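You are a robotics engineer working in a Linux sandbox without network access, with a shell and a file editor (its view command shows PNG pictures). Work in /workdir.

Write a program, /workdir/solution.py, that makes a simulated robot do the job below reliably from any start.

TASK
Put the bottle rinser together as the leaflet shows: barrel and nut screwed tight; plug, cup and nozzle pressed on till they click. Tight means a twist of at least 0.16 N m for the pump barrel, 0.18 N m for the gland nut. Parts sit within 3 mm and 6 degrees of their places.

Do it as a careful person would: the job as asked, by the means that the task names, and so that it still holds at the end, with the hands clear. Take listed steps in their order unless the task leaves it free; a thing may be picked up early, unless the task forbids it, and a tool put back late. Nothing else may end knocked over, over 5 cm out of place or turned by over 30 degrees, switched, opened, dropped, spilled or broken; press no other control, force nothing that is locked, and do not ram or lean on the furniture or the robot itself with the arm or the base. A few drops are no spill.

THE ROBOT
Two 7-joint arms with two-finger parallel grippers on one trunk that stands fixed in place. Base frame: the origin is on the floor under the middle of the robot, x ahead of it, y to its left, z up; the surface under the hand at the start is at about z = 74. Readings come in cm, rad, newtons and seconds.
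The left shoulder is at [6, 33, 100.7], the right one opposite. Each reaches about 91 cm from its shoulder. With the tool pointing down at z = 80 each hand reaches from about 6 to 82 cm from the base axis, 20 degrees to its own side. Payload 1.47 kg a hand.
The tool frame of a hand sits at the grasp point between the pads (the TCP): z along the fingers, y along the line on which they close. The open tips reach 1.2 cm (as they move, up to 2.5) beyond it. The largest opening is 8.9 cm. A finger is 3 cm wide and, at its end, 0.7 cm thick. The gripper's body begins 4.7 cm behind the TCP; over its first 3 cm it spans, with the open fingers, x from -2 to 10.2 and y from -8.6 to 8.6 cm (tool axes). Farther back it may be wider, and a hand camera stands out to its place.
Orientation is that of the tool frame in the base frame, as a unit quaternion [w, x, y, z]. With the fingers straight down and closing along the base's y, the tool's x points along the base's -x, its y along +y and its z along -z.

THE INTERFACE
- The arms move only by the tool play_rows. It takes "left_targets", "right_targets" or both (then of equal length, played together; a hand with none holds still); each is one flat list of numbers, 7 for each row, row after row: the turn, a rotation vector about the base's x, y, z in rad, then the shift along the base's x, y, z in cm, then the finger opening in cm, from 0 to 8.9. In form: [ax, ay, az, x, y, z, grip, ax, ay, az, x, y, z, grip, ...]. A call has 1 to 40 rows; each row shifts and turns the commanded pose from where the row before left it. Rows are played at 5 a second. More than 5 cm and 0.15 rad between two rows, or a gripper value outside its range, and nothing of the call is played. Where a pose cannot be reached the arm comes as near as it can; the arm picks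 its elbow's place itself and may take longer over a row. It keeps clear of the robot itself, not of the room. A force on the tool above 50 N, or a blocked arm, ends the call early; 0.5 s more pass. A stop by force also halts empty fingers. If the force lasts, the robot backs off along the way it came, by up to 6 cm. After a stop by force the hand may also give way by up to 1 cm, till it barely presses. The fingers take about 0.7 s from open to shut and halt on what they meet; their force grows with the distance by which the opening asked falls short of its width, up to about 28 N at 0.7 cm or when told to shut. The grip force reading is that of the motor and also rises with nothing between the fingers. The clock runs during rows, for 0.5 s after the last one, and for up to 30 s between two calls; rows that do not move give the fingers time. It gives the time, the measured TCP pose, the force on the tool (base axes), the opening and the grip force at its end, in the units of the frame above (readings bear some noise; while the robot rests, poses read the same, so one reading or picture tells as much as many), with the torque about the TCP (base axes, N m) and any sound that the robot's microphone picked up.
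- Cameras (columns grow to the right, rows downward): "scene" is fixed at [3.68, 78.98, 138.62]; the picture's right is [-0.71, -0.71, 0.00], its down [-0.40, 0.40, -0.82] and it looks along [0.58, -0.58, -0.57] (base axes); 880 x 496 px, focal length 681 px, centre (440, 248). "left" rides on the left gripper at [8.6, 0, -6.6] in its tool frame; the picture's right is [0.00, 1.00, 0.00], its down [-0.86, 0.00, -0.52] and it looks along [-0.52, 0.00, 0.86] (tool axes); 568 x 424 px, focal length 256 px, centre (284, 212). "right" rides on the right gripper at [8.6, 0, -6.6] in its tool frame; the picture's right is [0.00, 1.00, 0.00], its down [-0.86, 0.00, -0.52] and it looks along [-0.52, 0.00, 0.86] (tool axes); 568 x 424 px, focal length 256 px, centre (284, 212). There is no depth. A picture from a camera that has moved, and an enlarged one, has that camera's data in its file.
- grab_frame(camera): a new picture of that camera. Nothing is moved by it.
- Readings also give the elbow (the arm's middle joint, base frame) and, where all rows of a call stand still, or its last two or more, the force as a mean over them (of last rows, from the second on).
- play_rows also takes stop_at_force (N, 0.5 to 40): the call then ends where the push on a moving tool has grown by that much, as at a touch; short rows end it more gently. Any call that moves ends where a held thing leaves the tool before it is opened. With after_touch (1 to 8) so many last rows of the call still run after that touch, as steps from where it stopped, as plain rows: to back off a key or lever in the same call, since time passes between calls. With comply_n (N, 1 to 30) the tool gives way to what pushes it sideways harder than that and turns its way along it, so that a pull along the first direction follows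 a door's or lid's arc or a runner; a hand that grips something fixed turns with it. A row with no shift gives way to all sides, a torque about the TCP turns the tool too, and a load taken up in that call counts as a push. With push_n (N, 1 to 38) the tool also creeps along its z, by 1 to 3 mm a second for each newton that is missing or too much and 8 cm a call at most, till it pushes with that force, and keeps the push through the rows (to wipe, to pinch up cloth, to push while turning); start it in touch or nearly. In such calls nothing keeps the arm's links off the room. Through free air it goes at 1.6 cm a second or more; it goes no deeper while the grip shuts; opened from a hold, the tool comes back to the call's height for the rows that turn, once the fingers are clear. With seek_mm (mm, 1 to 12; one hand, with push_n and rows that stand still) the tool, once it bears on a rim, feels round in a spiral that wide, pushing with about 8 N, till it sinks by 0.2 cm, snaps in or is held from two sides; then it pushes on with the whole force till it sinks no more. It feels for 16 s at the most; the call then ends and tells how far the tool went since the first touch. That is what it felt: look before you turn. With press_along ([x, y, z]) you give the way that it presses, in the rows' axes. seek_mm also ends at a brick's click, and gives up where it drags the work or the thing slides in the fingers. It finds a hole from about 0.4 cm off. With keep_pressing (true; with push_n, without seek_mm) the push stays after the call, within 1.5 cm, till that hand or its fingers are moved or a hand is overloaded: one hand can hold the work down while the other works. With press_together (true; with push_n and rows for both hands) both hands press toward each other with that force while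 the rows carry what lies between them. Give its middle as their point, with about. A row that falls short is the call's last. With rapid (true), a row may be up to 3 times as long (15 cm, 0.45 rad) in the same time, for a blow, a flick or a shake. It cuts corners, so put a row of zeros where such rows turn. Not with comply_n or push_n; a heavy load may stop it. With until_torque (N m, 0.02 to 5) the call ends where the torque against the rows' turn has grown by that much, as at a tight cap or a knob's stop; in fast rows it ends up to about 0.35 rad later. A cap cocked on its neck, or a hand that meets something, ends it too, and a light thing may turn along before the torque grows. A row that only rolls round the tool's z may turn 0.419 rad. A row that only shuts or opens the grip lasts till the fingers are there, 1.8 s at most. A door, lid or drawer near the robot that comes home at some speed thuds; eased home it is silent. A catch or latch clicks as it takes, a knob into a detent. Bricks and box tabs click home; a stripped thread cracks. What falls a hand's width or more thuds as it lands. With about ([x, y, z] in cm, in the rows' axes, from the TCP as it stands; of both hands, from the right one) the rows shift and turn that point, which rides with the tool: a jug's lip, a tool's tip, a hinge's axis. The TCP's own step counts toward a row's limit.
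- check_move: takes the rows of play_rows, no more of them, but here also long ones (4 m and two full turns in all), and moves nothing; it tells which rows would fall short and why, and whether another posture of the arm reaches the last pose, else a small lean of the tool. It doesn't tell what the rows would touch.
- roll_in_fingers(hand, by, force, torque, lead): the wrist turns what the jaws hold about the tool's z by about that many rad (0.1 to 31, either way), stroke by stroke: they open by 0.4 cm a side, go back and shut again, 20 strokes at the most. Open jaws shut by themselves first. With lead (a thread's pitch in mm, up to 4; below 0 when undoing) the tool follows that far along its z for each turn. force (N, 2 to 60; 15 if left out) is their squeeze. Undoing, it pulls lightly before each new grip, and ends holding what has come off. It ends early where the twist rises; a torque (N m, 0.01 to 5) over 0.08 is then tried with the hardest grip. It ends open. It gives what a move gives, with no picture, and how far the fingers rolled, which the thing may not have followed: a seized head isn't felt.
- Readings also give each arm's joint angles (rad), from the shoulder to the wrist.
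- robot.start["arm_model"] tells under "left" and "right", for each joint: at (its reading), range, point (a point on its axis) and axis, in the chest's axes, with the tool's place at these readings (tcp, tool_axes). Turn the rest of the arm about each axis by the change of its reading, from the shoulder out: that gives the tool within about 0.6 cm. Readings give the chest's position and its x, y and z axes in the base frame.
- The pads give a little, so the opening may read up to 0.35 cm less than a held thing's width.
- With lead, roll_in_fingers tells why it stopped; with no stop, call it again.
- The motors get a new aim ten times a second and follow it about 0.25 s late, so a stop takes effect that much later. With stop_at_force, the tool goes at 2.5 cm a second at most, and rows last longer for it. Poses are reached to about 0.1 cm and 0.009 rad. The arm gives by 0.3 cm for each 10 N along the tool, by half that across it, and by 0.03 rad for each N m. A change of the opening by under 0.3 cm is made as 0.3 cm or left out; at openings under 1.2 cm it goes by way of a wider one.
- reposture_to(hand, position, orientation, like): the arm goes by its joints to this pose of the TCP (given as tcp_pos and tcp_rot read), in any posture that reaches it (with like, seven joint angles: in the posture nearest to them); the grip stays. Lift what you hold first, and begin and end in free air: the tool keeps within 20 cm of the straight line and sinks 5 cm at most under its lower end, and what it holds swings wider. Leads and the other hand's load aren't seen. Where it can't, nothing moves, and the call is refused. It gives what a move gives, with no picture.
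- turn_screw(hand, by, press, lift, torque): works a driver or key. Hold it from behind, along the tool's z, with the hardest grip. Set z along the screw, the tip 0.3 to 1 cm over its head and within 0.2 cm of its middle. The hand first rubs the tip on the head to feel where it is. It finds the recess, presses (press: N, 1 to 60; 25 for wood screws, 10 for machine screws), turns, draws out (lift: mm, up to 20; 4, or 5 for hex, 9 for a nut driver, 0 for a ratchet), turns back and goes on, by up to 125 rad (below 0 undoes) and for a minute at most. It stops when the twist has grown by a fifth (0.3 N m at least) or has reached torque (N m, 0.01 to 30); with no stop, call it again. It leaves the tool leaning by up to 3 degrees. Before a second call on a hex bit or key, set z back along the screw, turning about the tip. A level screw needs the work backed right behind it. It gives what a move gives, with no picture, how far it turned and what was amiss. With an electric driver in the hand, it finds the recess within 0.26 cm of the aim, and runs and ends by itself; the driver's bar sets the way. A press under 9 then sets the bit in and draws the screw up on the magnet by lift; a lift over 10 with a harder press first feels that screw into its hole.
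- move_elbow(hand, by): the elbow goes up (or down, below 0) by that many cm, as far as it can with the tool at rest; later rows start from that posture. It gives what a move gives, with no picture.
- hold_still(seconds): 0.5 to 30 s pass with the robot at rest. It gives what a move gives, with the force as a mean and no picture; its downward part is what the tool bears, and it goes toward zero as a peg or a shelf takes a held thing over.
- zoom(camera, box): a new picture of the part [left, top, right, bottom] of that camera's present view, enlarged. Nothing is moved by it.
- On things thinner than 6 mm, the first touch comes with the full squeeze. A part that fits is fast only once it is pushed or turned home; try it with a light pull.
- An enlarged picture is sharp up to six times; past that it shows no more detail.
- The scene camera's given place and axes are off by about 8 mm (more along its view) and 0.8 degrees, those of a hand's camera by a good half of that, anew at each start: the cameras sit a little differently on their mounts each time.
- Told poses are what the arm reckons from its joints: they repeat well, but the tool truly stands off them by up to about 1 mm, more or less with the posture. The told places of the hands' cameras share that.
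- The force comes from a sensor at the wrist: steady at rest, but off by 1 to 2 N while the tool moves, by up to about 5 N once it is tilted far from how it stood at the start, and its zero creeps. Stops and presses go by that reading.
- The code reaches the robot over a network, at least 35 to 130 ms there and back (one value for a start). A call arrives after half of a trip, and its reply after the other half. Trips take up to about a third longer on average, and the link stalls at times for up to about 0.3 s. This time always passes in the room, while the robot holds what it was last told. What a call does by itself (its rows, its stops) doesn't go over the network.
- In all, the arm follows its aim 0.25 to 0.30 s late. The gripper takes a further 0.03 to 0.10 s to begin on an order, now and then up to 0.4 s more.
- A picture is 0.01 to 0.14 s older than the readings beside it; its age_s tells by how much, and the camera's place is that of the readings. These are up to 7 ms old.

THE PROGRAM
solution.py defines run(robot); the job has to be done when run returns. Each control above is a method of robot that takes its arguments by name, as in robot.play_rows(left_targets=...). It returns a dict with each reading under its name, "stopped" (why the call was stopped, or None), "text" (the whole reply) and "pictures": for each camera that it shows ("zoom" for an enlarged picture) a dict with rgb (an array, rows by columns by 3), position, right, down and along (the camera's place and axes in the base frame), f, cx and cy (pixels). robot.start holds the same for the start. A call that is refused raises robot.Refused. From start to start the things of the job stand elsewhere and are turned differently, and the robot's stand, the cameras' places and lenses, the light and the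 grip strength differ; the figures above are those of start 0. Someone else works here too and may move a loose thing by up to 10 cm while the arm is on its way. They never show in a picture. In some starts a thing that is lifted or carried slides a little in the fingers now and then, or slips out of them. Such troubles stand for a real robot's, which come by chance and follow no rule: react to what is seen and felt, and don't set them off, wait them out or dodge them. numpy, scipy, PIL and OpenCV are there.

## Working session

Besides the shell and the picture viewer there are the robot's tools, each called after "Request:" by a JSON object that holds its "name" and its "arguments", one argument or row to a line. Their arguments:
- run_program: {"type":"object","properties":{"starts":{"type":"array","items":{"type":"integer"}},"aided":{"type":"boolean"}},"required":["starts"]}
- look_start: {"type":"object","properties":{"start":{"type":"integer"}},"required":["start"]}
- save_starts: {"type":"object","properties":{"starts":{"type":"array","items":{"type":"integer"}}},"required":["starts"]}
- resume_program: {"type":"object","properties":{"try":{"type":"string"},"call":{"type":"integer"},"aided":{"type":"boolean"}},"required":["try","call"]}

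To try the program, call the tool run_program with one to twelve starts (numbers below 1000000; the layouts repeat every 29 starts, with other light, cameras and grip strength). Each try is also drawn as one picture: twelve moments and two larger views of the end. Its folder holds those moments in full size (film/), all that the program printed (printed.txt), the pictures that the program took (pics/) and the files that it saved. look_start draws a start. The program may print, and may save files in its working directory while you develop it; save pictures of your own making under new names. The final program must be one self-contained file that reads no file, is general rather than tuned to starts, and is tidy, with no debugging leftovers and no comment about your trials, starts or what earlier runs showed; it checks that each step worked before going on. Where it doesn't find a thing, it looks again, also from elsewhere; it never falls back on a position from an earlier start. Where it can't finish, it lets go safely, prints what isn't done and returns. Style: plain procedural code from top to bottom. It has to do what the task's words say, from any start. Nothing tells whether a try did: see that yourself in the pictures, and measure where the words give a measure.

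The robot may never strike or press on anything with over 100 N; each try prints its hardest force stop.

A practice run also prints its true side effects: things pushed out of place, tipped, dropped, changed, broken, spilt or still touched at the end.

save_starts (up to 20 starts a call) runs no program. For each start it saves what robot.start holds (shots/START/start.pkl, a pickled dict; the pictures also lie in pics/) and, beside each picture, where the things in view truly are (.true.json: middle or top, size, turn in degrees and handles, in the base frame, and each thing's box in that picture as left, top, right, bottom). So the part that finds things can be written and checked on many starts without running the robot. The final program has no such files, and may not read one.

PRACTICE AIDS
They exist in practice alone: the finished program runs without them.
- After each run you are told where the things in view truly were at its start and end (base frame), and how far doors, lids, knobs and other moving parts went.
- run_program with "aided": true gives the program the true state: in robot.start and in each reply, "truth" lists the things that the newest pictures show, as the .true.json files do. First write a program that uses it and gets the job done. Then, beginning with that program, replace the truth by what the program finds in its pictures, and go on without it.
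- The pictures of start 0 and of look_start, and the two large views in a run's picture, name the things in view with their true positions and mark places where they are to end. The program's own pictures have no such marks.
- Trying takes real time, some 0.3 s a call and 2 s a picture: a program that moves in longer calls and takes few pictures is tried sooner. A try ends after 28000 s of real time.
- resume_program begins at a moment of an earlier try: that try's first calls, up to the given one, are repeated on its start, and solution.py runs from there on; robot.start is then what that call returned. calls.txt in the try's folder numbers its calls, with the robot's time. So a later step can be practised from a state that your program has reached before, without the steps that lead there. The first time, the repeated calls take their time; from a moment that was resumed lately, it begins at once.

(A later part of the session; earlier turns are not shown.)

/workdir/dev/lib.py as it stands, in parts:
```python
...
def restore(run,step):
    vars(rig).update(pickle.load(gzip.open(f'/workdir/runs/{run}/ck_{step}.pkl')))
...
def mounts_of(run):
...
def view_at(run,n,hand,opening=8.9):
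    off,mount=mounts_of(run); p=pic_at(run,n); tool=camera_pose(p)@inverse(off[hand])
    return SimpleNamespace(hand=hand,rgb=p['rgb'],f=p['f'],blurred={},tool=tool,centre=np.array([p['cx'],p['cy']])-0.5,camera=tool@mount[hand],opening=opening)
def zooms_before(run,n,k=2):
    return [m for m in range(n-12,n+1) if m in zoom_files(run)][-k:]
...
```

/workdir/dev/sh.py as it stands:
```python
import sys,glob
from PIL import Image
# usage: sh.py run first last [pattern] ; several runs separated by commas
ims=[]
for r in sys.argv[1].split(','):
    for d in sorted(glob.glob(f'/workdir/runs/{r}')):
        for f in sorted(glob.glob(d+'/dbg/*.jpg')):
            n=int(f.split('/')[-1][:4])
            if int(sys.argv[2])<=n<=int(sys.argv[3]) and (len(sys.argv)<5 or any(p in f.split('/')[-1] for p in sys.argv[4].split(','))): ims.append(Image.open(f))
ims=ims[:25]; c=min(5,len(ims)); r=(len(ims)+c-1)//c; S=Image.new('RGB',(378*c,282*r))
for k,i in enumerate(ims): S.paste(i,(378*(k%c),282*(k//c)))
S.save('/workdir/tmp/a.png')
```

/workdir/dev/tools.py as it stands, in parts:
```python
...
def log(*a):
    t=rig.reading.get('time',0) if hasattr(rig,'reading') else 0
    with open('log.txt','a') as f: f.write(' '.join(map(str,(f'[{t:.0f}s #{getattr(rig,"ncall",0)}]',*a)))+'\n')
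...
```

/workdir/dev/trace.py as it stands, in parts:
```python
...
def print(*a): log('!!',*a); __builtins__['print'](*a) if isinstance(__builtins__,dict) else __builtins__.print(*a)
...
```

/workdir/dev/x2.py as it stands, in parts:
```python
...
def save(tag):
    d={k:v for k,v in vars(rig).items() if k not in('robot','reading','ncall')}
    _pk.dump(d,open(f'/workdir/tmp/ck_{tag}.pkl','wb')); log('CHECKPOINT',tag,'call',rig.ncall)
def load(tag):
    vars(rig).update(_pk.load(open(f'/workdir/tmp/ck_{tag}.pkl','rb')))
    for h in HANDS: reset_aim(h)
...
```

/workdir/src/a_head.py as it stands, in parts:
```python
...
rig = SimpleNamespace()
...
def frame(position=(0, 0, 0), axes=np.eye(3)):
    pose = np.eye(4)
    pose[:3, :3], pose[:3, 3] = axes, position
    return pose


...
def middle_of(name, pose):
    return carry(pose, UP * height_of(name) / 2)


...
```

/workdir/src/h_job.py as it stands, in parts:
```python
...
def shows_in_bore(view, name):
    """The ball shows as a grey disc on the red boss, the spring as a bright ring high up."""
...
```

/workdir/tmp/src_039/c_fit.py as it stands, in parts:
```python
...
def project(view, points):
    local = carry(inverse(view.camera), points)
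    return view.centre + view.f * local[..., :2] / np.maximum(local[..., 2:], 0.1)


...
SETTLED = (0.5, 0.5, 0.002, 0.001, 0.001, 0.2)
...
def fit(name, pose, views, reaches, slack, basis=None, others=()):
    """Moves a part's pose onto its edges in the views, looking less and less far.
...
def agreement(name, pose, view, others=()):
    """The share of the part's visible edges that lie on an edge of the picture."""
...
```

```bash
cd /workdir && cat > tmp/q8.py <<'EOF'
exec(open('/workdir/dev/lib.py').read())
import re
ims=[]
for f in sorted(glob.glob('/workdir/runs/0[34][82]_*/ck_ball.pkl')):
    run=f.split('/')[-2]; restore(run,'ball'); L=open(f'/workdir/runs/{run}/log.txt').read(); out=[]
    for m in re.finditer(r'#(\d+)\]   look ball \[(\S+) (\S+) (\S+)\] t(\S+) err\[(\S+) (\S+) (\S+)\]',L):
        p=frame([float(m[k]) for k in (2,3,4)]); best=None
        for hand in mounts_of(run)[0]:
            vs=[view_at(run,k,hand) for k in zooms_before(run,int(m[1]))]
            a=[agreement('ball',fit('ball',p,[v],(0.15,0.08),SETTLED),v) for v in vs]
            if best is None or sum(a)>sum(best[0]): best=a,vs
        out.append((np.round(best[0],2).tolist(),round(np.hypot(float(m[6]),float(m[7])),1)))
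        if len(out)==1:
            v=best[1][0]; c=project(v,middle_of('ball',p)).astype(int); ims.append(np.pad(v.rgb,((90,90),(90,90),(0,0)))[c[1]:c[1]+180,c[0]:c[0]+180])
    print(run,out)
ims+=[0*ims[0]]*(-len(ims)%7)
Image.fromarray(np.vstack([np.hstack(ims[k:k+7]) for k in range(0,len(ims),7)])).save('/workdir/tmp/a.png')
EOF
python3 tmp/q8.py
```

```text
032_start0 [([0.39, 0.66], np.float64(0.1))]
038_start13 [([0.31, 0.24], np.float64(0.2)), ([0.44, 0.33], np.float64(0.2))]
038_start15 [([0.38, 0.35], np.float64(0.1))]
038_start16 [([0.25, 0.29], np.float64(0.2))]
038_start17 [([0.27, 0.29], np.float64(0.2))]
038_start18 [([0.31, 0.39], np.float64(0.2))]
038_start19 [([0.33, 0.29], np.float64(0.2))]
038_start6 [([0.33, 0.31], np.float64(0.1))]
038_start9 [([0.39, 0.24], np.float64(0.1))]
042_start34 [([0.31, 0.29], np.float64(0.2))]
042_start35 [([0.31, 0.33], np.float64(0.2))]
042_start38 [([0.33, 0.28], np.float64(0.2))]
042_start41 [([0.3, 0.27], np.float64(0.2))]
042_start42 [([0.51, 0.31], np.float64(0.2)), ([0.51, 0.4], np.float64(0.2))]
042_start44 [([0.41, 0.25], np.float64(0.1))]
042_start45 [([0.48, 0.71], np.float64(0.3))]
042_start46 [([0.18, 0.41], np.float64(7.5)), ([0.4, 0.2], np.float64(7.5)), ([0.21, 0.42], np.float64(7.1)), ([0.29, 0.54], np.float64(5.8)), ([0.39, 0.15], np.float64(6.0)), ([0.12, 0.51], np.float64(6.2)), ([0.58, 0.15], np.float64(6.2)), ([0.17, 0.6], np.float64(6.2)), ([0.57, 0.25], np.float64(5.5)), ([0.43, 0.28], np.float64(6.0))]
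042_start47 [([0.34, 0.67], np.float64(0.2))]
042_start48 [([0.39, 0.22], np.float64(0.2))]
```

View /workdir/tmp/a.png

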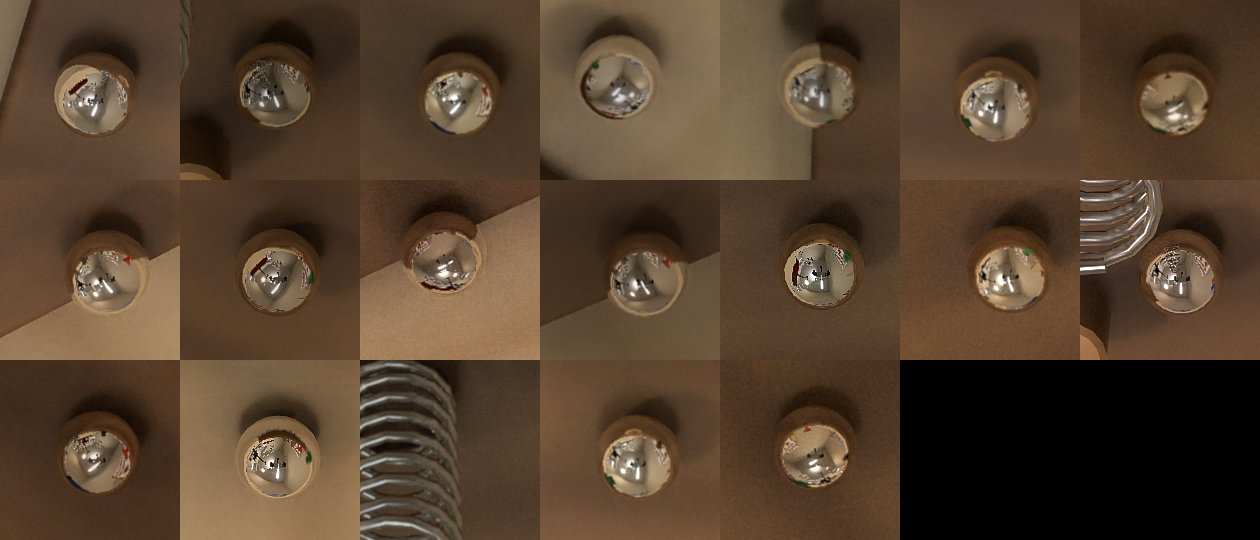

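```bash
cd /workdir && grep -n "" runs/042_start47/log.txt | sed -n '/== press_on nozzle/,$p' | cut -c1-200 | grep -v "play_rows\|posture" | head -70; python3 dev/sh.py 042_start47 915 975
```

```text
188:[1282s #914] == press_on nozzle cpu 55
189:[1292s #921]   look nozzle [58.97 -21.73 75.08] t0.4 err[-0.03 0.07 0.08] tt0 scores [0.77]
190:[1292s #921]   take nozzle right pitch -0.00 lean 0 roll -0 clear 0.60 [0.00 0.00 3.00]
191:[1304s #931]     held nozzle gap 1.63 28.0 moved [0.00 0.00 0.00] 0.0deg agree [0.73 0.14 0.18 0.31 0.19 0.09 0.05 0.03 0.03 0.03 0.03 0.03 0.43 0.36]
192:[1311s #935]     held nozzle gap 1.66 27.6 moved [0.06 0.00 0.06] 0.0deg agree [0.62 0.04 0.08 0.22 0.12 0.11 0.07 0.06 0.05 0.07 0.07 0.68 0.17 0.68]
193:[1311s #936]     hover nozzle bowl moved [0.03 0.11] 0.42
194:[1311s #937]     guide nozzle [0.02 -0.02] [0.72 0.48 0.49 0.72 0.72 0.39]
196:[1320s #943]   enter nozzle [0. 0.] False [0.04 0.04 17.16] t0.1 F [0.3 0.1 1.3]
197:[1323s #947]     held nozzle gap 1.66 28.0 moved [0.00 0.00 0.00] 0.0deg agree [0.62 0.08 0.10 0.18 0.22 0.11 0.07 0.06 0.04 0.04 0.07 0.14 0.69 0.18 0.40]
198:[1323s #948]     hover nozzle bowl moved [0.01 -0.01] 0.39
199:[1323s #949]     guide nozzle [0.05 0.01] [0.72 0.47 0.73 0.73 0.68 0.39]
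201:[1336s #959]   enter nozzle [-0.075  0.   ] False [-0.03 -0.03 17.14] t0.1 F [0.4 0.1 1.2]
202:[1339s #963]     held nozzle gap 1.66 27.6 moved [-0.01 -0.00 -0.01] -0.0deg agree [0.64 0.08 0.09 0.17 0.22 0.11 0.06 0.06 0.04 0.05 0.06 0.14 0.69 0.19 0.41]
203:[1339s #964]     hover nozzle bowl moved [-0.00 -0.01] 0.39
204:[1339s #965]     guide nozzle [0.06 0.01] [0.73 0.48 0.73 0.73 0.59 0.40]
206:[1348s #971]   enter nozzle [ 0.078 -0.072] False [-0.01 0.09 17.15] t0.1 F [0.2 -0.1 1.4]
207:[1351s #975]     held nozzle gap 1.66 28.0 moved [-0.00 -0.00 -0.00] 0.0deg agree [0.64 0.08 0.09 0.17 0.22 0.11 0.06 0.06 0.04 0.04 0.07 0.08 0.69 0.26 0.40]
208:[1351s #976]     hover nozzle bowl moved [0.00 -0.02] 0.39
209:[1351s #977]     guide nozzle [0.07 0.03] [0.71 0.46 0.71 0.71 0.54 0.39]
211:[1360s #983]   enter nozzle [-0.011  0.129] False [0.05 -0.05 17.17] t0.1 F [0.1 -0.1 1.3]
212:[1362s #987]     held nozzle gap 1.66 28.1 moved [-0.00 0.00 -0.00] 0.0deg agree [0.64 0.08 0.08 0.17 0.22 0.11 0.06 0.06 0.04 0.07 0.07 0.09 0.69 0.26 0.40]
213:[1362s #988]     hover nozzle bowl moved [-0.03 0.00] 0.39
214:[1362s #989]     guide nozzle [0.10 0.04] [0.74 0.50 0.76 0.74 0.41 0.38]
216:[1378s #1001]   enter nozzle [-0.091 -0.119] False [-0.14 0.01 17.17] t0.1 F [0.2 -0.1 1.3]
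217:[1381s #1005]     held nozzle gap 1.66 27.8 moved [-0.00 -0.00 -0.00] 0.0deg agree [0.63 0.06 0.09 0.17 0.22 0.11 0.07 0.05 0.04 0.04 0.06 0.07 0.68 0.26 0.40]
218:[1381s #1006]     hover nozzle bowl moved [0.03 -0.06] 0.37
219:[1381s #1007]     guide nozzle [0.07 0.08] [0.72 0.49 0.72 0.72 0.39 0.35]
221:[1390s #1013]   enter nozzle [0.165 0.029] False [0.09 0.08 17.20] t0.2 F [0.2 -0.1 1.2]
222:[1392s #1017]     held nozzle gap 1.66 27.6 moved [0.00 -0.00 0.00] 0.0deg agree [0.65 0.10 0.09 0.18 0.22 0.11 0.07 0.06 0.04 0.05 0.06 0.08 0.70 0.27 0.40]
223:[1392s #1018]     hover nozzle bowl moved [-0.04 0.00] 0.37
224:[1392s #1019]     guide nozzle [0.09 0.07] [0.71 0.49 0.72 0.71 0.40 0.36]
226:[1401s #1025]   enter nozzle [-0.155  0.099] False [-0.02 -0.15 17.14] t0.2 F [0.2 0.1 1.3]
227:[1404s #1029]     held nozzle gap 1.66 28.2 moved [-0.00 0.00 -0.00] 0.0deg agree [0.65 0.07 0.09 0.16 0.22 0.11 0.07 0.06 0.04 0.04 0.06 0.06 0.69 0.26 0.40]
228:[1404s #1030]     hover nozzle bowl moved [0.03 0.11] 0.42
229:[1404s #1031]     guide nozzle [0.06 -0.02] [0.70 0.46 0.70 0.70 0.69 0.38]
231:[1413s #1037]   enter nozzle [ 0.052 -0.192] False [-0.08 0.06 17.18] t0.1 F [0.1 -0.2 1.1]
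232:[1416s #1041]     held nozzle gap 1.66 27.8 moved [-0.00 -0.00 -0.00] 0.0deg agree [0.65 0.08 0.09 0.16 0.22 0.10 0.06 0.06 0.04 0.05 0.06 0.08 0.68 0.26 0.40]
233:[1416s #1042]     hover nozzle bowl moved [0.00 -0.02] 0.36
234:[1416s #1043]     guide nozzle [0.08 -0.03] [0.72 0.46 0.71 0.72 0.61 0.39]
236:[1427s #1051]   enter nozzle [0.098 0.188] False [0.20 0.00 17.19] t0.1 F [0.1 0.0 2.0]
237:[1430s #1055]     held nozzle gap 1.66 27.6 moved [0.00 0.00 0.00] 0.0deg agree [0.64 0.08 0.07 0.16 0.22 0.11 0.06 0.05 0.04 0.05 0.07 0.08 0.69 0.26 0.40]
238:[1430s #1056]     hover nozzle bowl moved [0.01 -0.01] 0.41
239:[1430s #1057]     guide nozzle [0.06 -0.02] [0.73 0.49 0.73 0.73 0.73 0.41]
241:[1440s #1065]   enter nozzle [-0.211 -0.077] False [-0.17 -0.07 17.22] t0.5 F [0.7 0.2 1.6]
242:[1443s #1069]     held nozzle gap 1.66 28.0 moved [-0.01 0.00 -0.01] 0.0deg agree [0.66 0.05 0.09 0.16 0.22 0.11 0.06 0.05 0.04 0.04 0.06 0.09 0.27 0.40]
243:[1443s #1070]     hover nozzle bowl moved [-0.00 -0.01] 0.40
244:[1443s #1071]     guide nozzle [0.07 0.00] [0.71 0.46 0.72 0.71 0.60 0.38]
246:[1454s #1079]   enter nozzle [ 0.219 -0.09 ] False [0.15 0.24 17.22] t0.4 F [0.2 -0.1 1.2]
247:[1454s #1079] !! the nozzle won't go in
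248:[1467s #1085]     held nozzle gap 1.66 27.7 moved [0.00 0.00 0.00] 0.0deg agree [0.64 0.10 0.17 0.28 0.15 0.07 0.04 0.05 0.03 0.04 0.04 0.04 0.40 0.31]
250:[1476s #1091]   put down nozzle [39.98 -19.98 74.00] t0.2 low 74.00
251:[1484s #1099]   look nozzle [39.90 -19.98 74.00] t0.0 err[-0.10 0.02 0.00] tt0 scores [0.83]
252:[1484s #1099]   take nozzle right pitch -0.00 lean 0 roll 0 clear 0.60 [0.00 0.00 3.00]
253:[1496s #1109]     held nozzle gap 1.66 27.5 moved [-0.03 0.02 -0.03] -0.0deg agree [0.71 0.15 0.16 0.26 0.15 0.07 0.03 0.05 0.05 0.04 0.04 0.03 0.15 0.52 0.29]
254:[1502s #1113]     held nozzle gap 1.66 27.8 moved [-0.00 0.00 -0.00] 0.0deg agree [0.68 0.05 0.10 0.16 0.21 0.11 0.07 0.06 0.04 0.05 0.07 0.06 0.27 0.37]
255:[1502s #1114]     hover nozzle bowl moved [-0.00 -0.02] 0.38
256:[1502s #1115]     guide nozzle [0.07 0.02] [0.72 0.48 0.72 0.72 0.45 0.40]
258:[1511s #1121]   enter nozzle [0. 0.] True [0.03 0.05 17.07] t0.2 F [0.3 -0.1 1.2]
260:[1522s #1131]   press True -0.89
261:[1535s #1143]   inspect nozzle [0.09 -0.02 16.08] t2.0 [0.63 0.66] true [0.1 0.0 16.1]
262:[1535s #1143] == park right cpu 64
263:[1539s #1144] !! The rinser is together.
264:[1539s #1144] END cpu 64
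```

View /workdir/tmp/a.png

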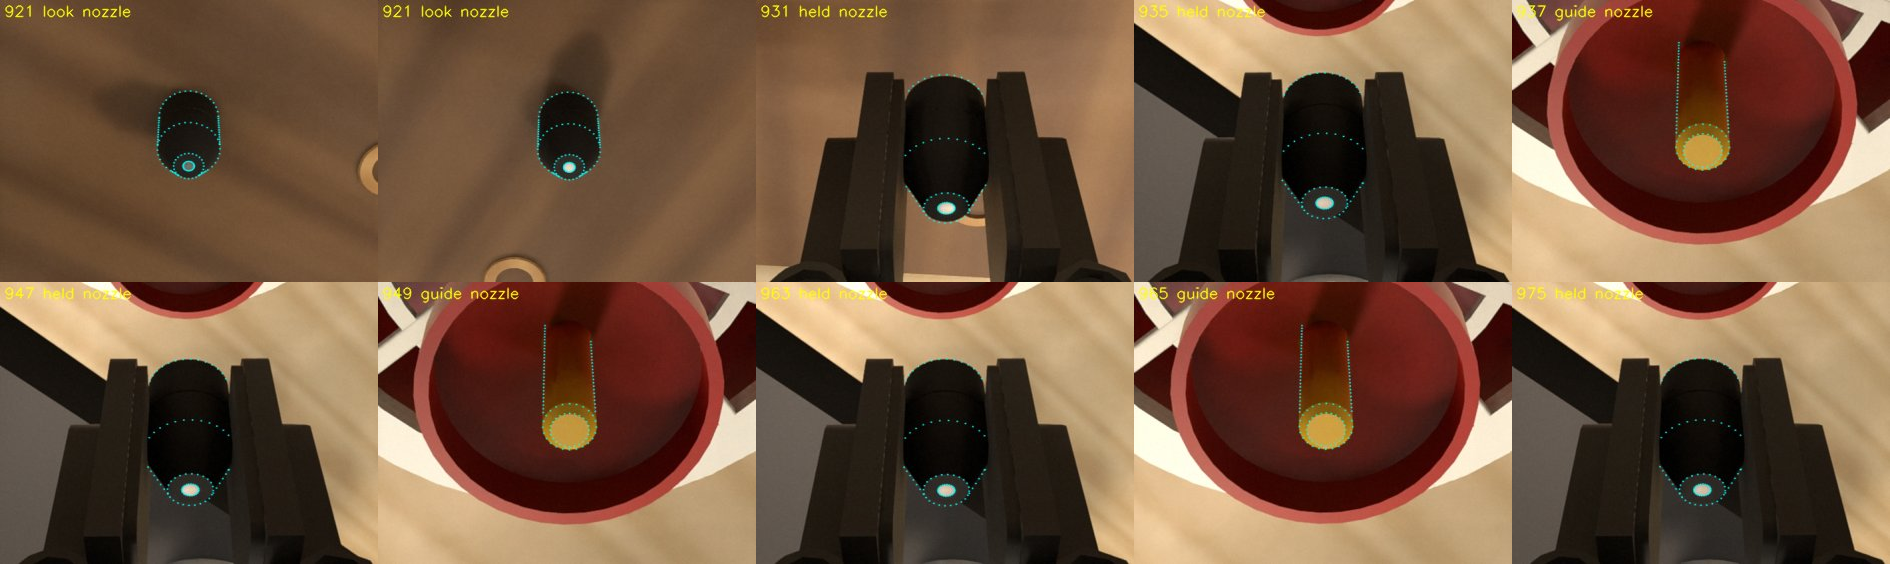

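```bash
cd /workdir && for n in nozzle cup plug spring strainer; do echo "== $n"; for f in runs/03[7-9]_*/log.txt runs/042_*/log.txt; do awk -v n=$n '$0 ~ "enter "n {match($0,/(True|False) \[[^]]*\]/); s=substr($0,RSTART,RLENGTH); gsub(/[\[\]]/,"",s); split(s,a," "); printf "%s%s ", substr(a[1],1,1), a[4]; w=1; next} /  press / && w {printf "p%s ", substr($4,1,1); } /inspect|==/{w=0}' $f; echo -n "| "; done | sed 's/| |/|/g'; echo; done
```

```text
== nozzle
T17.06 pT | T17.02 pT | T17.01 pT | T17.04 pT | T16.87 pT | F17.10 T17.08 pT | T17.04 pT | T17.08 pT | T17.00 pT | T17.02 pT | T17.08 pT | T17.08 pT | T17.06 pT | T17.07 pT | T17.04 pT | T16.99 pT | | | T17.07 pT | T17.01 pT | T17.05 pT | T17.10 pT | T17.03 pT | T17.00 pT | T17.04 pT | T17.04 pT | T17.03 pT | T17.05 pT | T17.10 pT | F17.16 F17.14 F17.15 F17.17 F17.17 F17.20 F17.14 F17.18 F17.19 F17.22 F17.22 T17.07 pT | T17.04 pT | 
== cup
T12.69 pT | T12.70 pT | T12.54 pT | T12.64 pT | T12.63 pT | T12.66 pT | T12.73 pT | T12.63 pT | T12.62 pT | T12.64 pT | T12.64 pT | T12.58 pT | T12.68 pT | T12.66 pT | T12.65 pT | T12.66 pT | | | T12.64 pT | T12.56 pT | T12.63 pT | T12.49 pT | T12.70 pT | T12.69 pT | T12.67 pT | T12.65 pT | T12.65 pT | T12.56 pT | T12.67 pT | T12.67 pT | T12.61 pT | 
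== plug
T1.54 pT | T1.53 pT | T1.61 pT | T1.63 pT | T1.64 pT | T1.59 pT | T1.75 pT | T1.60 pT | T1.66 pT | T1.57 pT | T1.58 pT | T1.58 pT | T1.56 pT | T1.59 pT | T1.57 pT | T1.63 pT | T1.67 pT | T1.62 pT | T1.61 pT | T1.55 pT | T1.59 pT | T1.57 pT | T1.66 pT | T1.58 pT | T1.63 pT | T1.54 pT | T1.49 pT | T1.61 pT | T1.61 pT | T1.65 pT | T1.56 pT | T1.54 pT | T1.56 pT | T1.71 pT | T1.59 pT | T1.65 pT | T1.58 pT | 
== spring
T6.60 | T6.47 | T6.43 | T6.47 | T6.58 | T6.46 | T6.47 | T6.53 | T6.41 | T6.46 | T6.48 | T6.41 | F9.08 T6.41 | T6.52 | T6.45 | T6.45 | T6.47 | T6.40 | T6.45 | T6.55 | T6.42 | T6.46 | F9.22 F9.19 F9.18 F9.38 F9.36 F9.27 F9.30 F9.47 F9.38 F9.41 T8.65 T6.47 | T6.45 | T6.46 | T6.46 | T6.49 | T6.45 | T6.46 | T6.43 | F9.33 F9.23 F9.35 F9.32 F9.22 F9.32 T6.52 | T6.47 | 
== strainer
T0.81 | T0.80 | T0.83 | T0.80 | T0.73 | T0.84 | T0.79 | T0.84 | T0.79 | T0.80 | T0.79 | T0.88 | T0.86 | T0.81 | T0.84 | T0.88 | T0.87 | T0.79 | T0.86 | T0.81 | T0.79 | T0.82 | T0.85 | T0.88 | T0.86 | T0.80 | T0.84 | T0.86 | T0.78 | T0.78 | T0.92 | T0.82 | T0.79 | T0.90 | F1.22 T0.82 | T0.80 | T0.81 | T0.80 | T0.80 | T0.78 | 
```

```bash
cd /workdir && grep -h "look spring" runs/03[7-9]_*/log.txt runs/042_*/log.txt | cut -c12-120; grep "spring" runs/042_start47/log.txt | cut -c1-150 | head -12; python3 dev/sh.py 042_start47 455 500
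```

```text
   look spring [57.96 -13.56 75.00] t0.0 err[-0.04 0.04 0.05] tt0 scores [0.93]
   look spring [59.22 -9.36 75.00] t0.0 err[0.02 0.04 0.05] tt0 scores [0.90 0.08 0.08]
   look spring [63.63 -9.78 75.00] t0.0 err[-0.07 0.02 0.05] tt0 scores [0.88 0.09 0.09]
   look spring [63.60 -9.82 75.00] t0.0 err[0.00 -0.02 0.05] tt0 scores [0.89]
   look spring [49.28 -10.75 75.07] t90.0 err[0.04 0.03 0.07] tt90 scores [0.75 0.10 0.09]
   look spring [40.06 25.91 74.00] t0.0 err[-0.04 -0.09 0.05] tt0 scores [0.88]
]   look spring [50.73 -20.01 75.00] t0.0 err[0.13 -0.01 0.05] tt0 scores [0.87 0.12 0.07]
   look spring [58.82 -2.13 75.00] t0.0 err[0.02 -0.13 0.05] tt0 scores [0.86 0.09 0.09]
   look spring [65.90 -24.98 74.00] t0.0 err[0.00 0.02 0.05] tt0 scores [0.97]
   look spring [45.01 5.91 75.07] t90.0 err[0.05 -0.07 0.07] tt90 scores [0.72 0.39 0.05]
   look spring [39.98 20.01 74.00] t0.0 err[-0.02 0.01 0.05] tt180 scores [0.90]
   look spring [54.11 -22.99 75.00] t0.0 err[-0.09 0.01 0.05] tt0 scores [0.90]
   look spring [61.91 -9.88 75.00] t0.0 err[0.01 0.02 0.05] tt0 scores [0.92 0.08 0.07]
   look spring [59.92 -2.70 75.00] t0.0 err[0.02 0.00 0.05] tt0 scores [0.90 0.09 0.07]
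   look spring [56.43 -23.79 75.00] t0.0 err[-0.07 0.01 0.05] tt0 scores [0.89 0.18 0.14]
   look spring [56.10 -37.56 73.94] t3.6 err[-0.11 0.05 -0.01] tt0 scores [0.76 0.06]
   look spring [64.07 -25.81 74.00] t0.0 err[0.07 0.09 0.05] tt0 scores [0.87 0.08]
   look spring [58.67 -14.82 75.00] t0.0 err[-0.03 -0.02 0.05] tt0 scores [0.84 0.08 0.08]
   look spring [63.75 -14.85 75.00] t0.0 err[0.05 0.05 0.05] tt0 scores [0.83 0.07 0.07]
   look spring [58.00 -13.65 75.00] t0.0 err[-0.00 -0.05 0.05] tt0 scores [0.90 0.24 0.23]
   look spring [61.07 -21.36 75.00] t0.0 err[-0.03 0.04 0.05] tt0 scores [0.85 0.22 0.10]
   look spring [50.99 -30.13 74.00] t0.0 err[0.09 0.07 0.05] tt0 scores [0.89]
   look spring None scores [0.30 0.28 0.18]
]   look spring None scores [0.25 0.24 0.24]
]   look spring [32.73 4.11 75.26] t39.2 err[-0.94 1.58 -2.39] tt0 scores [0.40 0.31 0.08]
]   look spring None scores [0.27 0.22 0.21]
]   look spring None scores [0.07 0.07 0.06]
]   look spring None scores [0.09 0.08 0.08]
]   look spring None scores [0.30 0.26 0.24]
]   look spring None scores [0.35 0.32 0.09]
]   look spring [35.66 5.08 75.45] t44.4 err[-0.70 1.86 -2.34] tt0 scores [0.33 0.33 0.31]
]   look spring None scores [0.39 0.34 0.07]
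]   look spring None scores [0.25 0.11 0.10]
]   look spring None scores [0.49 0.33 0.33]
]   look spring None scores [0.27 0.26 0.10]
]   look spring None scores [0.32 0.26 0.26]
]   look spring None scores [0.37 0.31 0.27]
]   look spring None scores [0.27 0.08 0.07]
1]   look spring None scores [0.40 0.09 0.08]
3]   look spring None scores [0.29 0.25 0.25]
5]   look spring None scores [0.33 0.29 0.27]
   look spring [65.90 -24.99 74.00] t0.0 err[0.00 0.01 0.05] tt0 scores [0.87]
   look spring [49.57 6.30 75.07] t90.0 err[0.13 -0.13 0.07] tt90 scores [0.62]
   look spring [40.07 -23.91 74.00] t0.0 err[0.07 -0.01 0.05] tt0 scores [0.91]
   look spring [63.66 -9.88 75.00] t0.0 err[0.06 -0.08 0.05] tt0 scores [0.93 0.09 0.09]
   look spring None scores []
   look spring [63.70 -9.84 75.00] t0.0 err[-0.00 -0.04 0.05] tt0 scores [0.92 0.18 0.13]
   look spring [69.68 2.21 75.00] t0.0 err[-0.02 0.01 0.05] tt0 scores [0.86 0.07 0.05]
   look spring [67.64 1.66 76.07] t90.0 err[-0.04 0.00 0.07] tt90 scores [0.63]
   look spring [40.29 19.99 74.00] t0.0 err[0.09 -0.01 0.05] tt0 scores [1.00]
]   look spring [37.71 -2.79 75.87] t90.0 err[0.01 0.06 -0.03] tt90 scores [0.62 0.29 0.09]
]   look spring [41.65 21.75 75.07] t90.0 err[0.16 0.06 0.07] tt90 scores [0.69 0.19]
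]   look spring [39.96 19.86 74.00] t0.0 err[0.16 -0.04 0.05] tt0 scores [0.95]
   look spring [58.75 -2.02 75.00] t0.0 err[-0.05 -0.02 0.05] tt0 scores [0.83 0.25 0.16]
   look spring [58.57 -14.94 75.00] t0.0 err[-0.13 -0.14 0.05] tt0 scores [0.85 0.07]
   look spring [63.71 -14.87 75.00] t0.0 err[0.01 0.03 0.05] tt0 scores [0.82 0.23 0.20]
   look spring [49.35 -10.70 75.07] t90.0 err[0.11 0.08 0.07] tt90 scores [0.64 0.08 0.08]
   look spring [39.88 25.87 74.00] t0.0 err[0.08 -0.03 0.05] tt0 scores [0.93]
   look spring [54.16 -22.94 75.00] t0.0 err[-0.04 0.06 0.05] tt0 scores [0.94]
   look spring [61.91 -9.88 75.00] t0.0 err[0.01 0.02 0.05] tt0 scores [0.94 0.16 0.13]
   look spring [59.85 -2.75 75.00] t0.0 err[-0.05 -0.05 0.05] tt0 scores [0.93 0.10 0.10]
   look spring [56.15 -37.55 73.99] t3.6 err[-0.06 0.06 0.04] tt0 scores [0.79 0.05]
   look spring [64.08 -25.91 74.00] t0.0 err[0.08 -0.01 0.05] tt0 scores [0.95 0.07 0.06]
[83s #58]   parts 17s bowl[63 3] grid[66 30] strainer[43 33] seal[49 20] bush[50 -30] barrel[67 -18] nut[63 -38] plug[64 -23] nozzle[59 -22] spring[56
[668s #455] == drop_in spring cpu 38
[676s #461]   look spring [56.15 -37.55 73.99] t3.6 err[-0.06 0.06 0.04] tt0 scores [0.79 0.05]
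[676s #461]   take spring right pitch -0.00 lean 4 roll 1 clear 0.60 [0.00 0.00 5.50]
[689s #470]     held spring gap 2.07 13.4 moved [0.00 -0.00 0.00] -0.0deg agree [0.64 0.47 0.53 0.51 0.51 0.52 0.55 0.49 0.47 0.47 0.49 0.47]
[695s #474]     held spring gap 2.07 12.3 moved [-0.00 -0.00 0.00] -0.0deg agree [0.62 0.48 0.54 0.53 0.54 0.53 0.57 0.55 0.52 0.57 0.57 0.56]
[695s #475]     hover spring bowl moved [-0.01 0.02] 0.65
[695s #476]     guide spring [0.00 -0.02] [0.77 0.47 0.71 0.77 0.48 0.42]
[703s #482]   enter spring [0. 0.] False [0.00 0.03 9.33] t0.3 F [-0.1 0.5 0.6]
[706s #486]     held spring gap 2.07 11.7 moved [0.00 -0.00 0.00] -0.0deg agree [0.66 0.49 0.54 0.54 0.54 0.55 0.57 0.53 0.51 0.54 0.58 0.54]
[706s #487]     hover spring bowl moved [-0.00 -0.01] 0.67
[706s #488]     guide spring [0.00 -0.02] [0.79 0.48 0.62 0.79 0.50 0.43]
```

View /workdir/tmp/a.png

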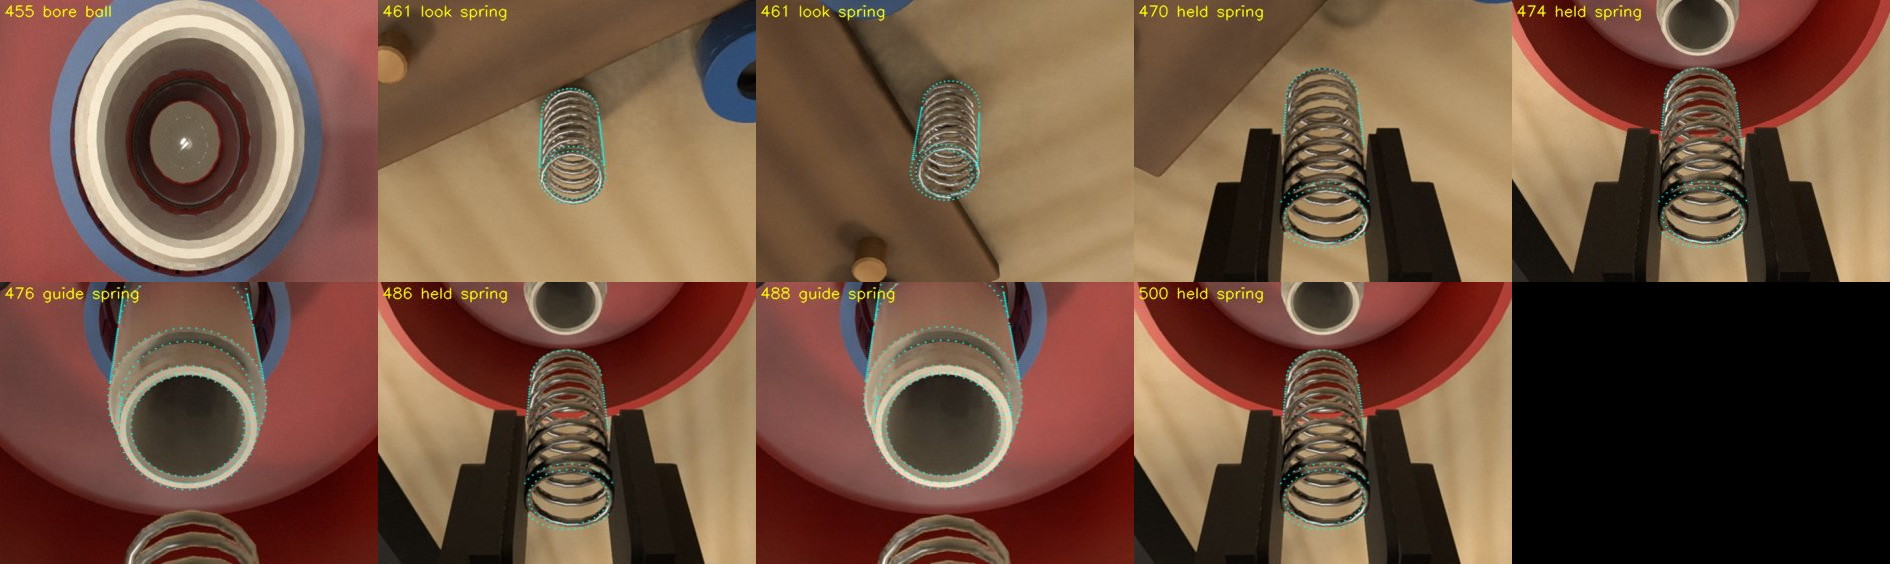

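```bash
cd /workdir && grep "==\|look\|put down\|inspect\|screwed" runs/042_start48/log.txt | cut -c1-150 | sed -n 1,90p; cat > tmp/q9.py <<'EOF'
exec(open('/workdir/dev/lib.py').read())
import builtins
def max(*a,**k):
    r=builtins.max(*a,**k); globals()['LAST']=r; return r
out=[]
for f in sorted(glob.glob('/workdir/runs/042_*/empty.pkl')):
    v,rig.bowl,rig.fitted=pickle.load(open(f,'rb')); v=SimpleNamespace(**v); o=[]
    for n in ('ball','spring'): shows_in_bore(v,n); o.append(round(float(LAST),2))
    out.append(o)
print(out)
EOF
python3 tmp/q9.py
```

```text
[0s #0] == get_ready cpu 0
[90s #58] == set_up_bowl bowl cpu 17
[114s #64]   look bowl [56.70 16.48 74.00] t0.0 err[-0.00 -0.12 -0.00] tt0 scores [0.73]
[144s #83]   put down bowl [35.02 8.94 74.00] t0.3 low 74.00
[223s #127] == lay_in strainer cpu 20
[239s #135]   look strainer [48.61 54.96 74.00] t0.0 err[0.01 -0.04 -0.00] tt0 scores [0.76]
[304s #177]   inspect strainer [0.02 0.04 0.77] t0.5 [0.82 0.82] true [0.0 0.0 0.8]
[304s #177] == press_on plug cpu 23
[320s #184]   look plug [60.30 -24.61 74.00] t0.0 err[-0.00 -0.01 -0.02] tt0 scores [0.51 0.26 0.23]
[384s #233]   inspect plug [-0.00 -0.04 0.82] t0.5 [0.48 0.54] true [3.0 4.5 0.8]
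[384s #233] == lay_in_seal seal cpu 25
[395s #239]   look seal [53.92 33.75 75.00] t0.0 err[0.02 -0.05 0.05] tt0 scores [0.56]
[450s #282]   inspect seal [0.03 -0.07 1.37] t0.5 [0.66 0.58] true [0.0 0.0 1.3]
[450s #282] == screw_on barrel cpu 27
[466s #289]   look barrel [71.61 -4.52 75.00] t0.0 err[0.01 -0.02 0.05] tt0 scores [0.83 0.21 0.09]
[502s #311]   put down barrel [37.03 -19.98 74.00] t0.1 low 74.00
[519s #324]   look barrel None scores [0.70 0.63 0.13]
[583s #368]   look barrel [37.04 -19.96 74.00] t0.0 err[0.04 0.04 0.05] tt0 scores [0.70 0.14 0.14]
[630s #399]     screwed barrel [0.05 -0.01 2.76] t0.1 0.78 [34.75 8.73]
[662s #415]     screwed barrel [0.07 -0.01 2.58] t0.2 0.73 [34.73 8.69]
[689s #425]     screwed barrel [0.04 -0.01 2.46] t0.5 0.65 [34.79 8.68]
[717s #439]     screwed barrel [0.06 -0.01 2.20] t0.2 0.71 [34.98 8.58]
[739s #449]     screwed barrel [0.05 -0.01 2.10] t0.5 0.63 [35.17 8.51]
[755s #459]     screwed barrel [0.05 -0.01 2.09] t0.1 0.60 [35.24 8.56]
[787s #489]     screwed barrel [0.04 -0.02 2.07] t0.0 0.59 [35.23 8.58]
[787s #489] == drop_in ball cpu 56
[810s #505]   look ball None scores [0.11 0.11 0.09]
[882s #555]   look ball None scores [0.17 0.15 0.10]
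[892s #561]   look ball [61.35 -14.05 75.00] t0.0 err[-0.15 0.15 0.00] tt0 scores [0.75 0.05 0.04]
[929s #587] == drop_in spring cpu 70
[938s #593]   look spring [64.08 -25.91 74.00] t0.0 err[0.08 -0.01 0.05] tt0 scores [0.95 0.07 0.06]
[977s #622] == lay_in plunger cpu 71
[987s #628]   look plunger [73.50 -9.00 75.00] t0.0 err[0.00 0.00 0.04] tt0 scores [0.81 0.13 0.12]
[1038s #668]   inspect plunger [0.00 0.11 7.75] t0.2 [0.69 0.74] true [0.0 0.1 7.7]
[1038s #668] == lay_in bush cpu 73
[1048s #674]   look bush [58.10 -10.19 75.00] t0.0 err[-0.00 0.01 -0.01] tt0 scores [0.74]
[1102s #712]   inspect bush [0.05 0.03 8.89] t0.4 [0.57 0.46] true [0.1 0.1 8.8]
[1102s #712] == screw_on nut cpu 76
[1111s #718]   look nut [55.90 -2.97 75.06] t0.2 err[0.00 -0.06 0.05] tt0 scores [0.67]
[1161s #753]     screwed nut [-0.01 0.03 9.47] t0.1 0.72 [35.26 8.62]
[1179s #763]     screwed nut [0.01 0.02 9.37] t0.1 0.76 [35.21 8.72]
[1207s #777]     screwed nut [-0.00 0.01 9.14] t0.1 0.78 [35.25 8.80]
[1221s #787]     screwed nut [-0.00 0.01 9.09] t0.1 0.76 [35.22 8.81]
[1236s #797]     screwed nut [-0.00 0.00 9.01] t0.1 0.75 [35.22 8.79]
[1251s #807]     screwed nut [-0.00 -0.00 8.91] t0.1 0.77 [35.24 8.82]
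[1272s #817]     screwed nut [-0.00 -0.00 8.73] t0.1 0.72 [35.17 8.82]
[1289s #827]     screwed nut [-0.00 -0.01 8.62] t0.1 0.72 [35.15 8.82]
[1330s #863]     screwed nut [0.00 -0.01 8.55] t0.1 0.76 [35.17 8.80]
[1369s #897]     screwed nut [-0.00 0.00 8.52] t0.1 0.76 [35.28 8.80]
[1400s #925]     screwed nut [-0.01 0.01 8.54] t0.1 0.73 [35.42 8.87]
[1400s #925] == lay_in grid cpu 80
[1411s #932]   look grid [68.51 41.47 75.00] t0.0 err[0.01 -0.03 -0.01] tt0 scores [0.91 0.08 0.06]
[1461s #965]   inspect grid [0.02 0.00 5.34] t0.1 [0.82 0.82] true [0.0 0.0 5.5]
[1461s #965] == press_on cup cpu 83
[1479s #972]   look cup [76.52 -18.21 75.00] t0.0 err[0.02 -0.01 0.01] tt0 scores [0.80]
[1548s #1025]   inspect cup [0.09 0.05 12.39] t0.5 [0.80 0.81] true [0.1 0.0 12.5]
[1548s #1025] == press_on nozzle cpu 85
[1559s #1032]   look nozzle [56.53 -18.70 75.05] t0.2 err[0.03 -0.01 0.05] tt0 scores [0.76]
[1615s #1078]   inspect nozzle [0.03 0.03 16.04] t0.9 [0.36 0.55] true [0.1 0.0 16.1]
[1615s #1078] == park right cpu 87
[[0.04, 0.29], [-0.09, 0.36], [-0.22, 0.28], [-0.18, 0.35], [-0.09, 0.3], [-0.0, 0.31], [-0.18, 0.3], [-0.11, 0.21], [-0.19, 0.37], [-0.18, 0.23]]
```

```bash
cd /workdir && for n in barrel nut; do echo "== $n"; for f in runs/03[7-9]_*/log.txt runs/042_*/log.txt; do grep "screwed $n" $f | sed 's/.*screwed [a-z]* \[\S* \S* \(\S*\)\].*/\1/' | tail -n 3 | tr '\n' ' '; echo -n "| "; done; echo; done; sed -n '/#311\]/,/#368\]/p' runs/042_start48/log.txt | cut -c1-250; python3 dev/sh.py 042_start48 312 489 look screw
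```

```text
== barrel
2.08 1.92 1.90 | 1.97 1.94 1.93 | 2.01 1.98 1.89 | 2.07 1.98 1.94 | | 2.06 1.90 1.90 | 1.96 1.87 1.85 | 2.06 1.86 1.85 | 2.00 1.91 1.92 | | 1.98 1.91 1.89 | | 1.99 1.89 1.89 | 1.98 1.89 1.87 | 2.06 1.99 1.95 | 2.00 2.03 1.95 | 2.10 2.02 2.01 | | 2.00 1.94 1.92 | 1.95 1.90 1.87 | [583s #381]     screwed barrel [0.00] t0.1 0.15 [34.98 0.90] | 1.99 1.98 1.95 | 1.97 1.93 1.88 | 1.94 1.90 1.85 | | 1.98 1.87 1.85 | 1.98 1.91 1.87 | | 1.94 1.87 1.85 | 1.95 1.90 1.88 | 2.06 1.97 1.91 | 1.97 1.88 1.86 | 1.97 1.97 1.85 | 2.09 2.01 2.03 | 1.99 1.97 1.88 | 1.98 1.89 1.88 | 2.00 1.98 1.96 | 1.95 1.84 1.85 | 2.04 1.94 1.96 | 2.10 2.09 2.07 | 
== nut
8.53 8.52 8.49 | 8.67 8.49 8.49 | 8.66 8.49 8.50 | 8.70 8.57 8.54 | | 8.74 8.54 8.56 | 8.56 8.53 8.51 | 8.73 8.58 8.56 | 8.72 8.55 8.53 | | 8.55 8.51 8.51 | | 8.69 8.56 8.52 | 8.69 8.54 8.53 | 8.69 8.52 8.51 | 8.68 8.53 8.53 | 8.68 8.56 8.52 | | 8.54 8.51 8.53 | 8.68 8.53 8.49 | | | | | | 8.66 8.48 8.48 | 8.65 8.48 8.49 | | 8.69 8.55 8.53 | 8.70 8.53 8.53 | 8.69 8.55 8.56 | 8.70 8.55 8.57 | 8.67 8.55 8.55 | 8.58 8.59 8.60 | 8.69 8.52 8.52 | 8.69 8.52 8.55 | 8.79 8.64 8.64 | | 8.74 8.58 8.57 | 8.55 8.52 8.54 | 
[502s #311]   put down barrel [37.03 -19.98 74.00] t0.1 low 74.00
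[519s #324]   look barrel None scores [0.70 0.63 0.13]
[559s #362]   parts 15s grid[69 41] cup[77 -18] nozzle[57 -19] nut[56 -3] barrel[37 -20] bush[58 -10] plunger[74 -9] spring[64 -26] ball[44 -55]!44.4 missing []
[583s #368]   look barrel [37.04 -19.96 74.00] t0.0 err[0.04 0.04 0.05] tt0 scores [0.70 0.14 0.14]
```

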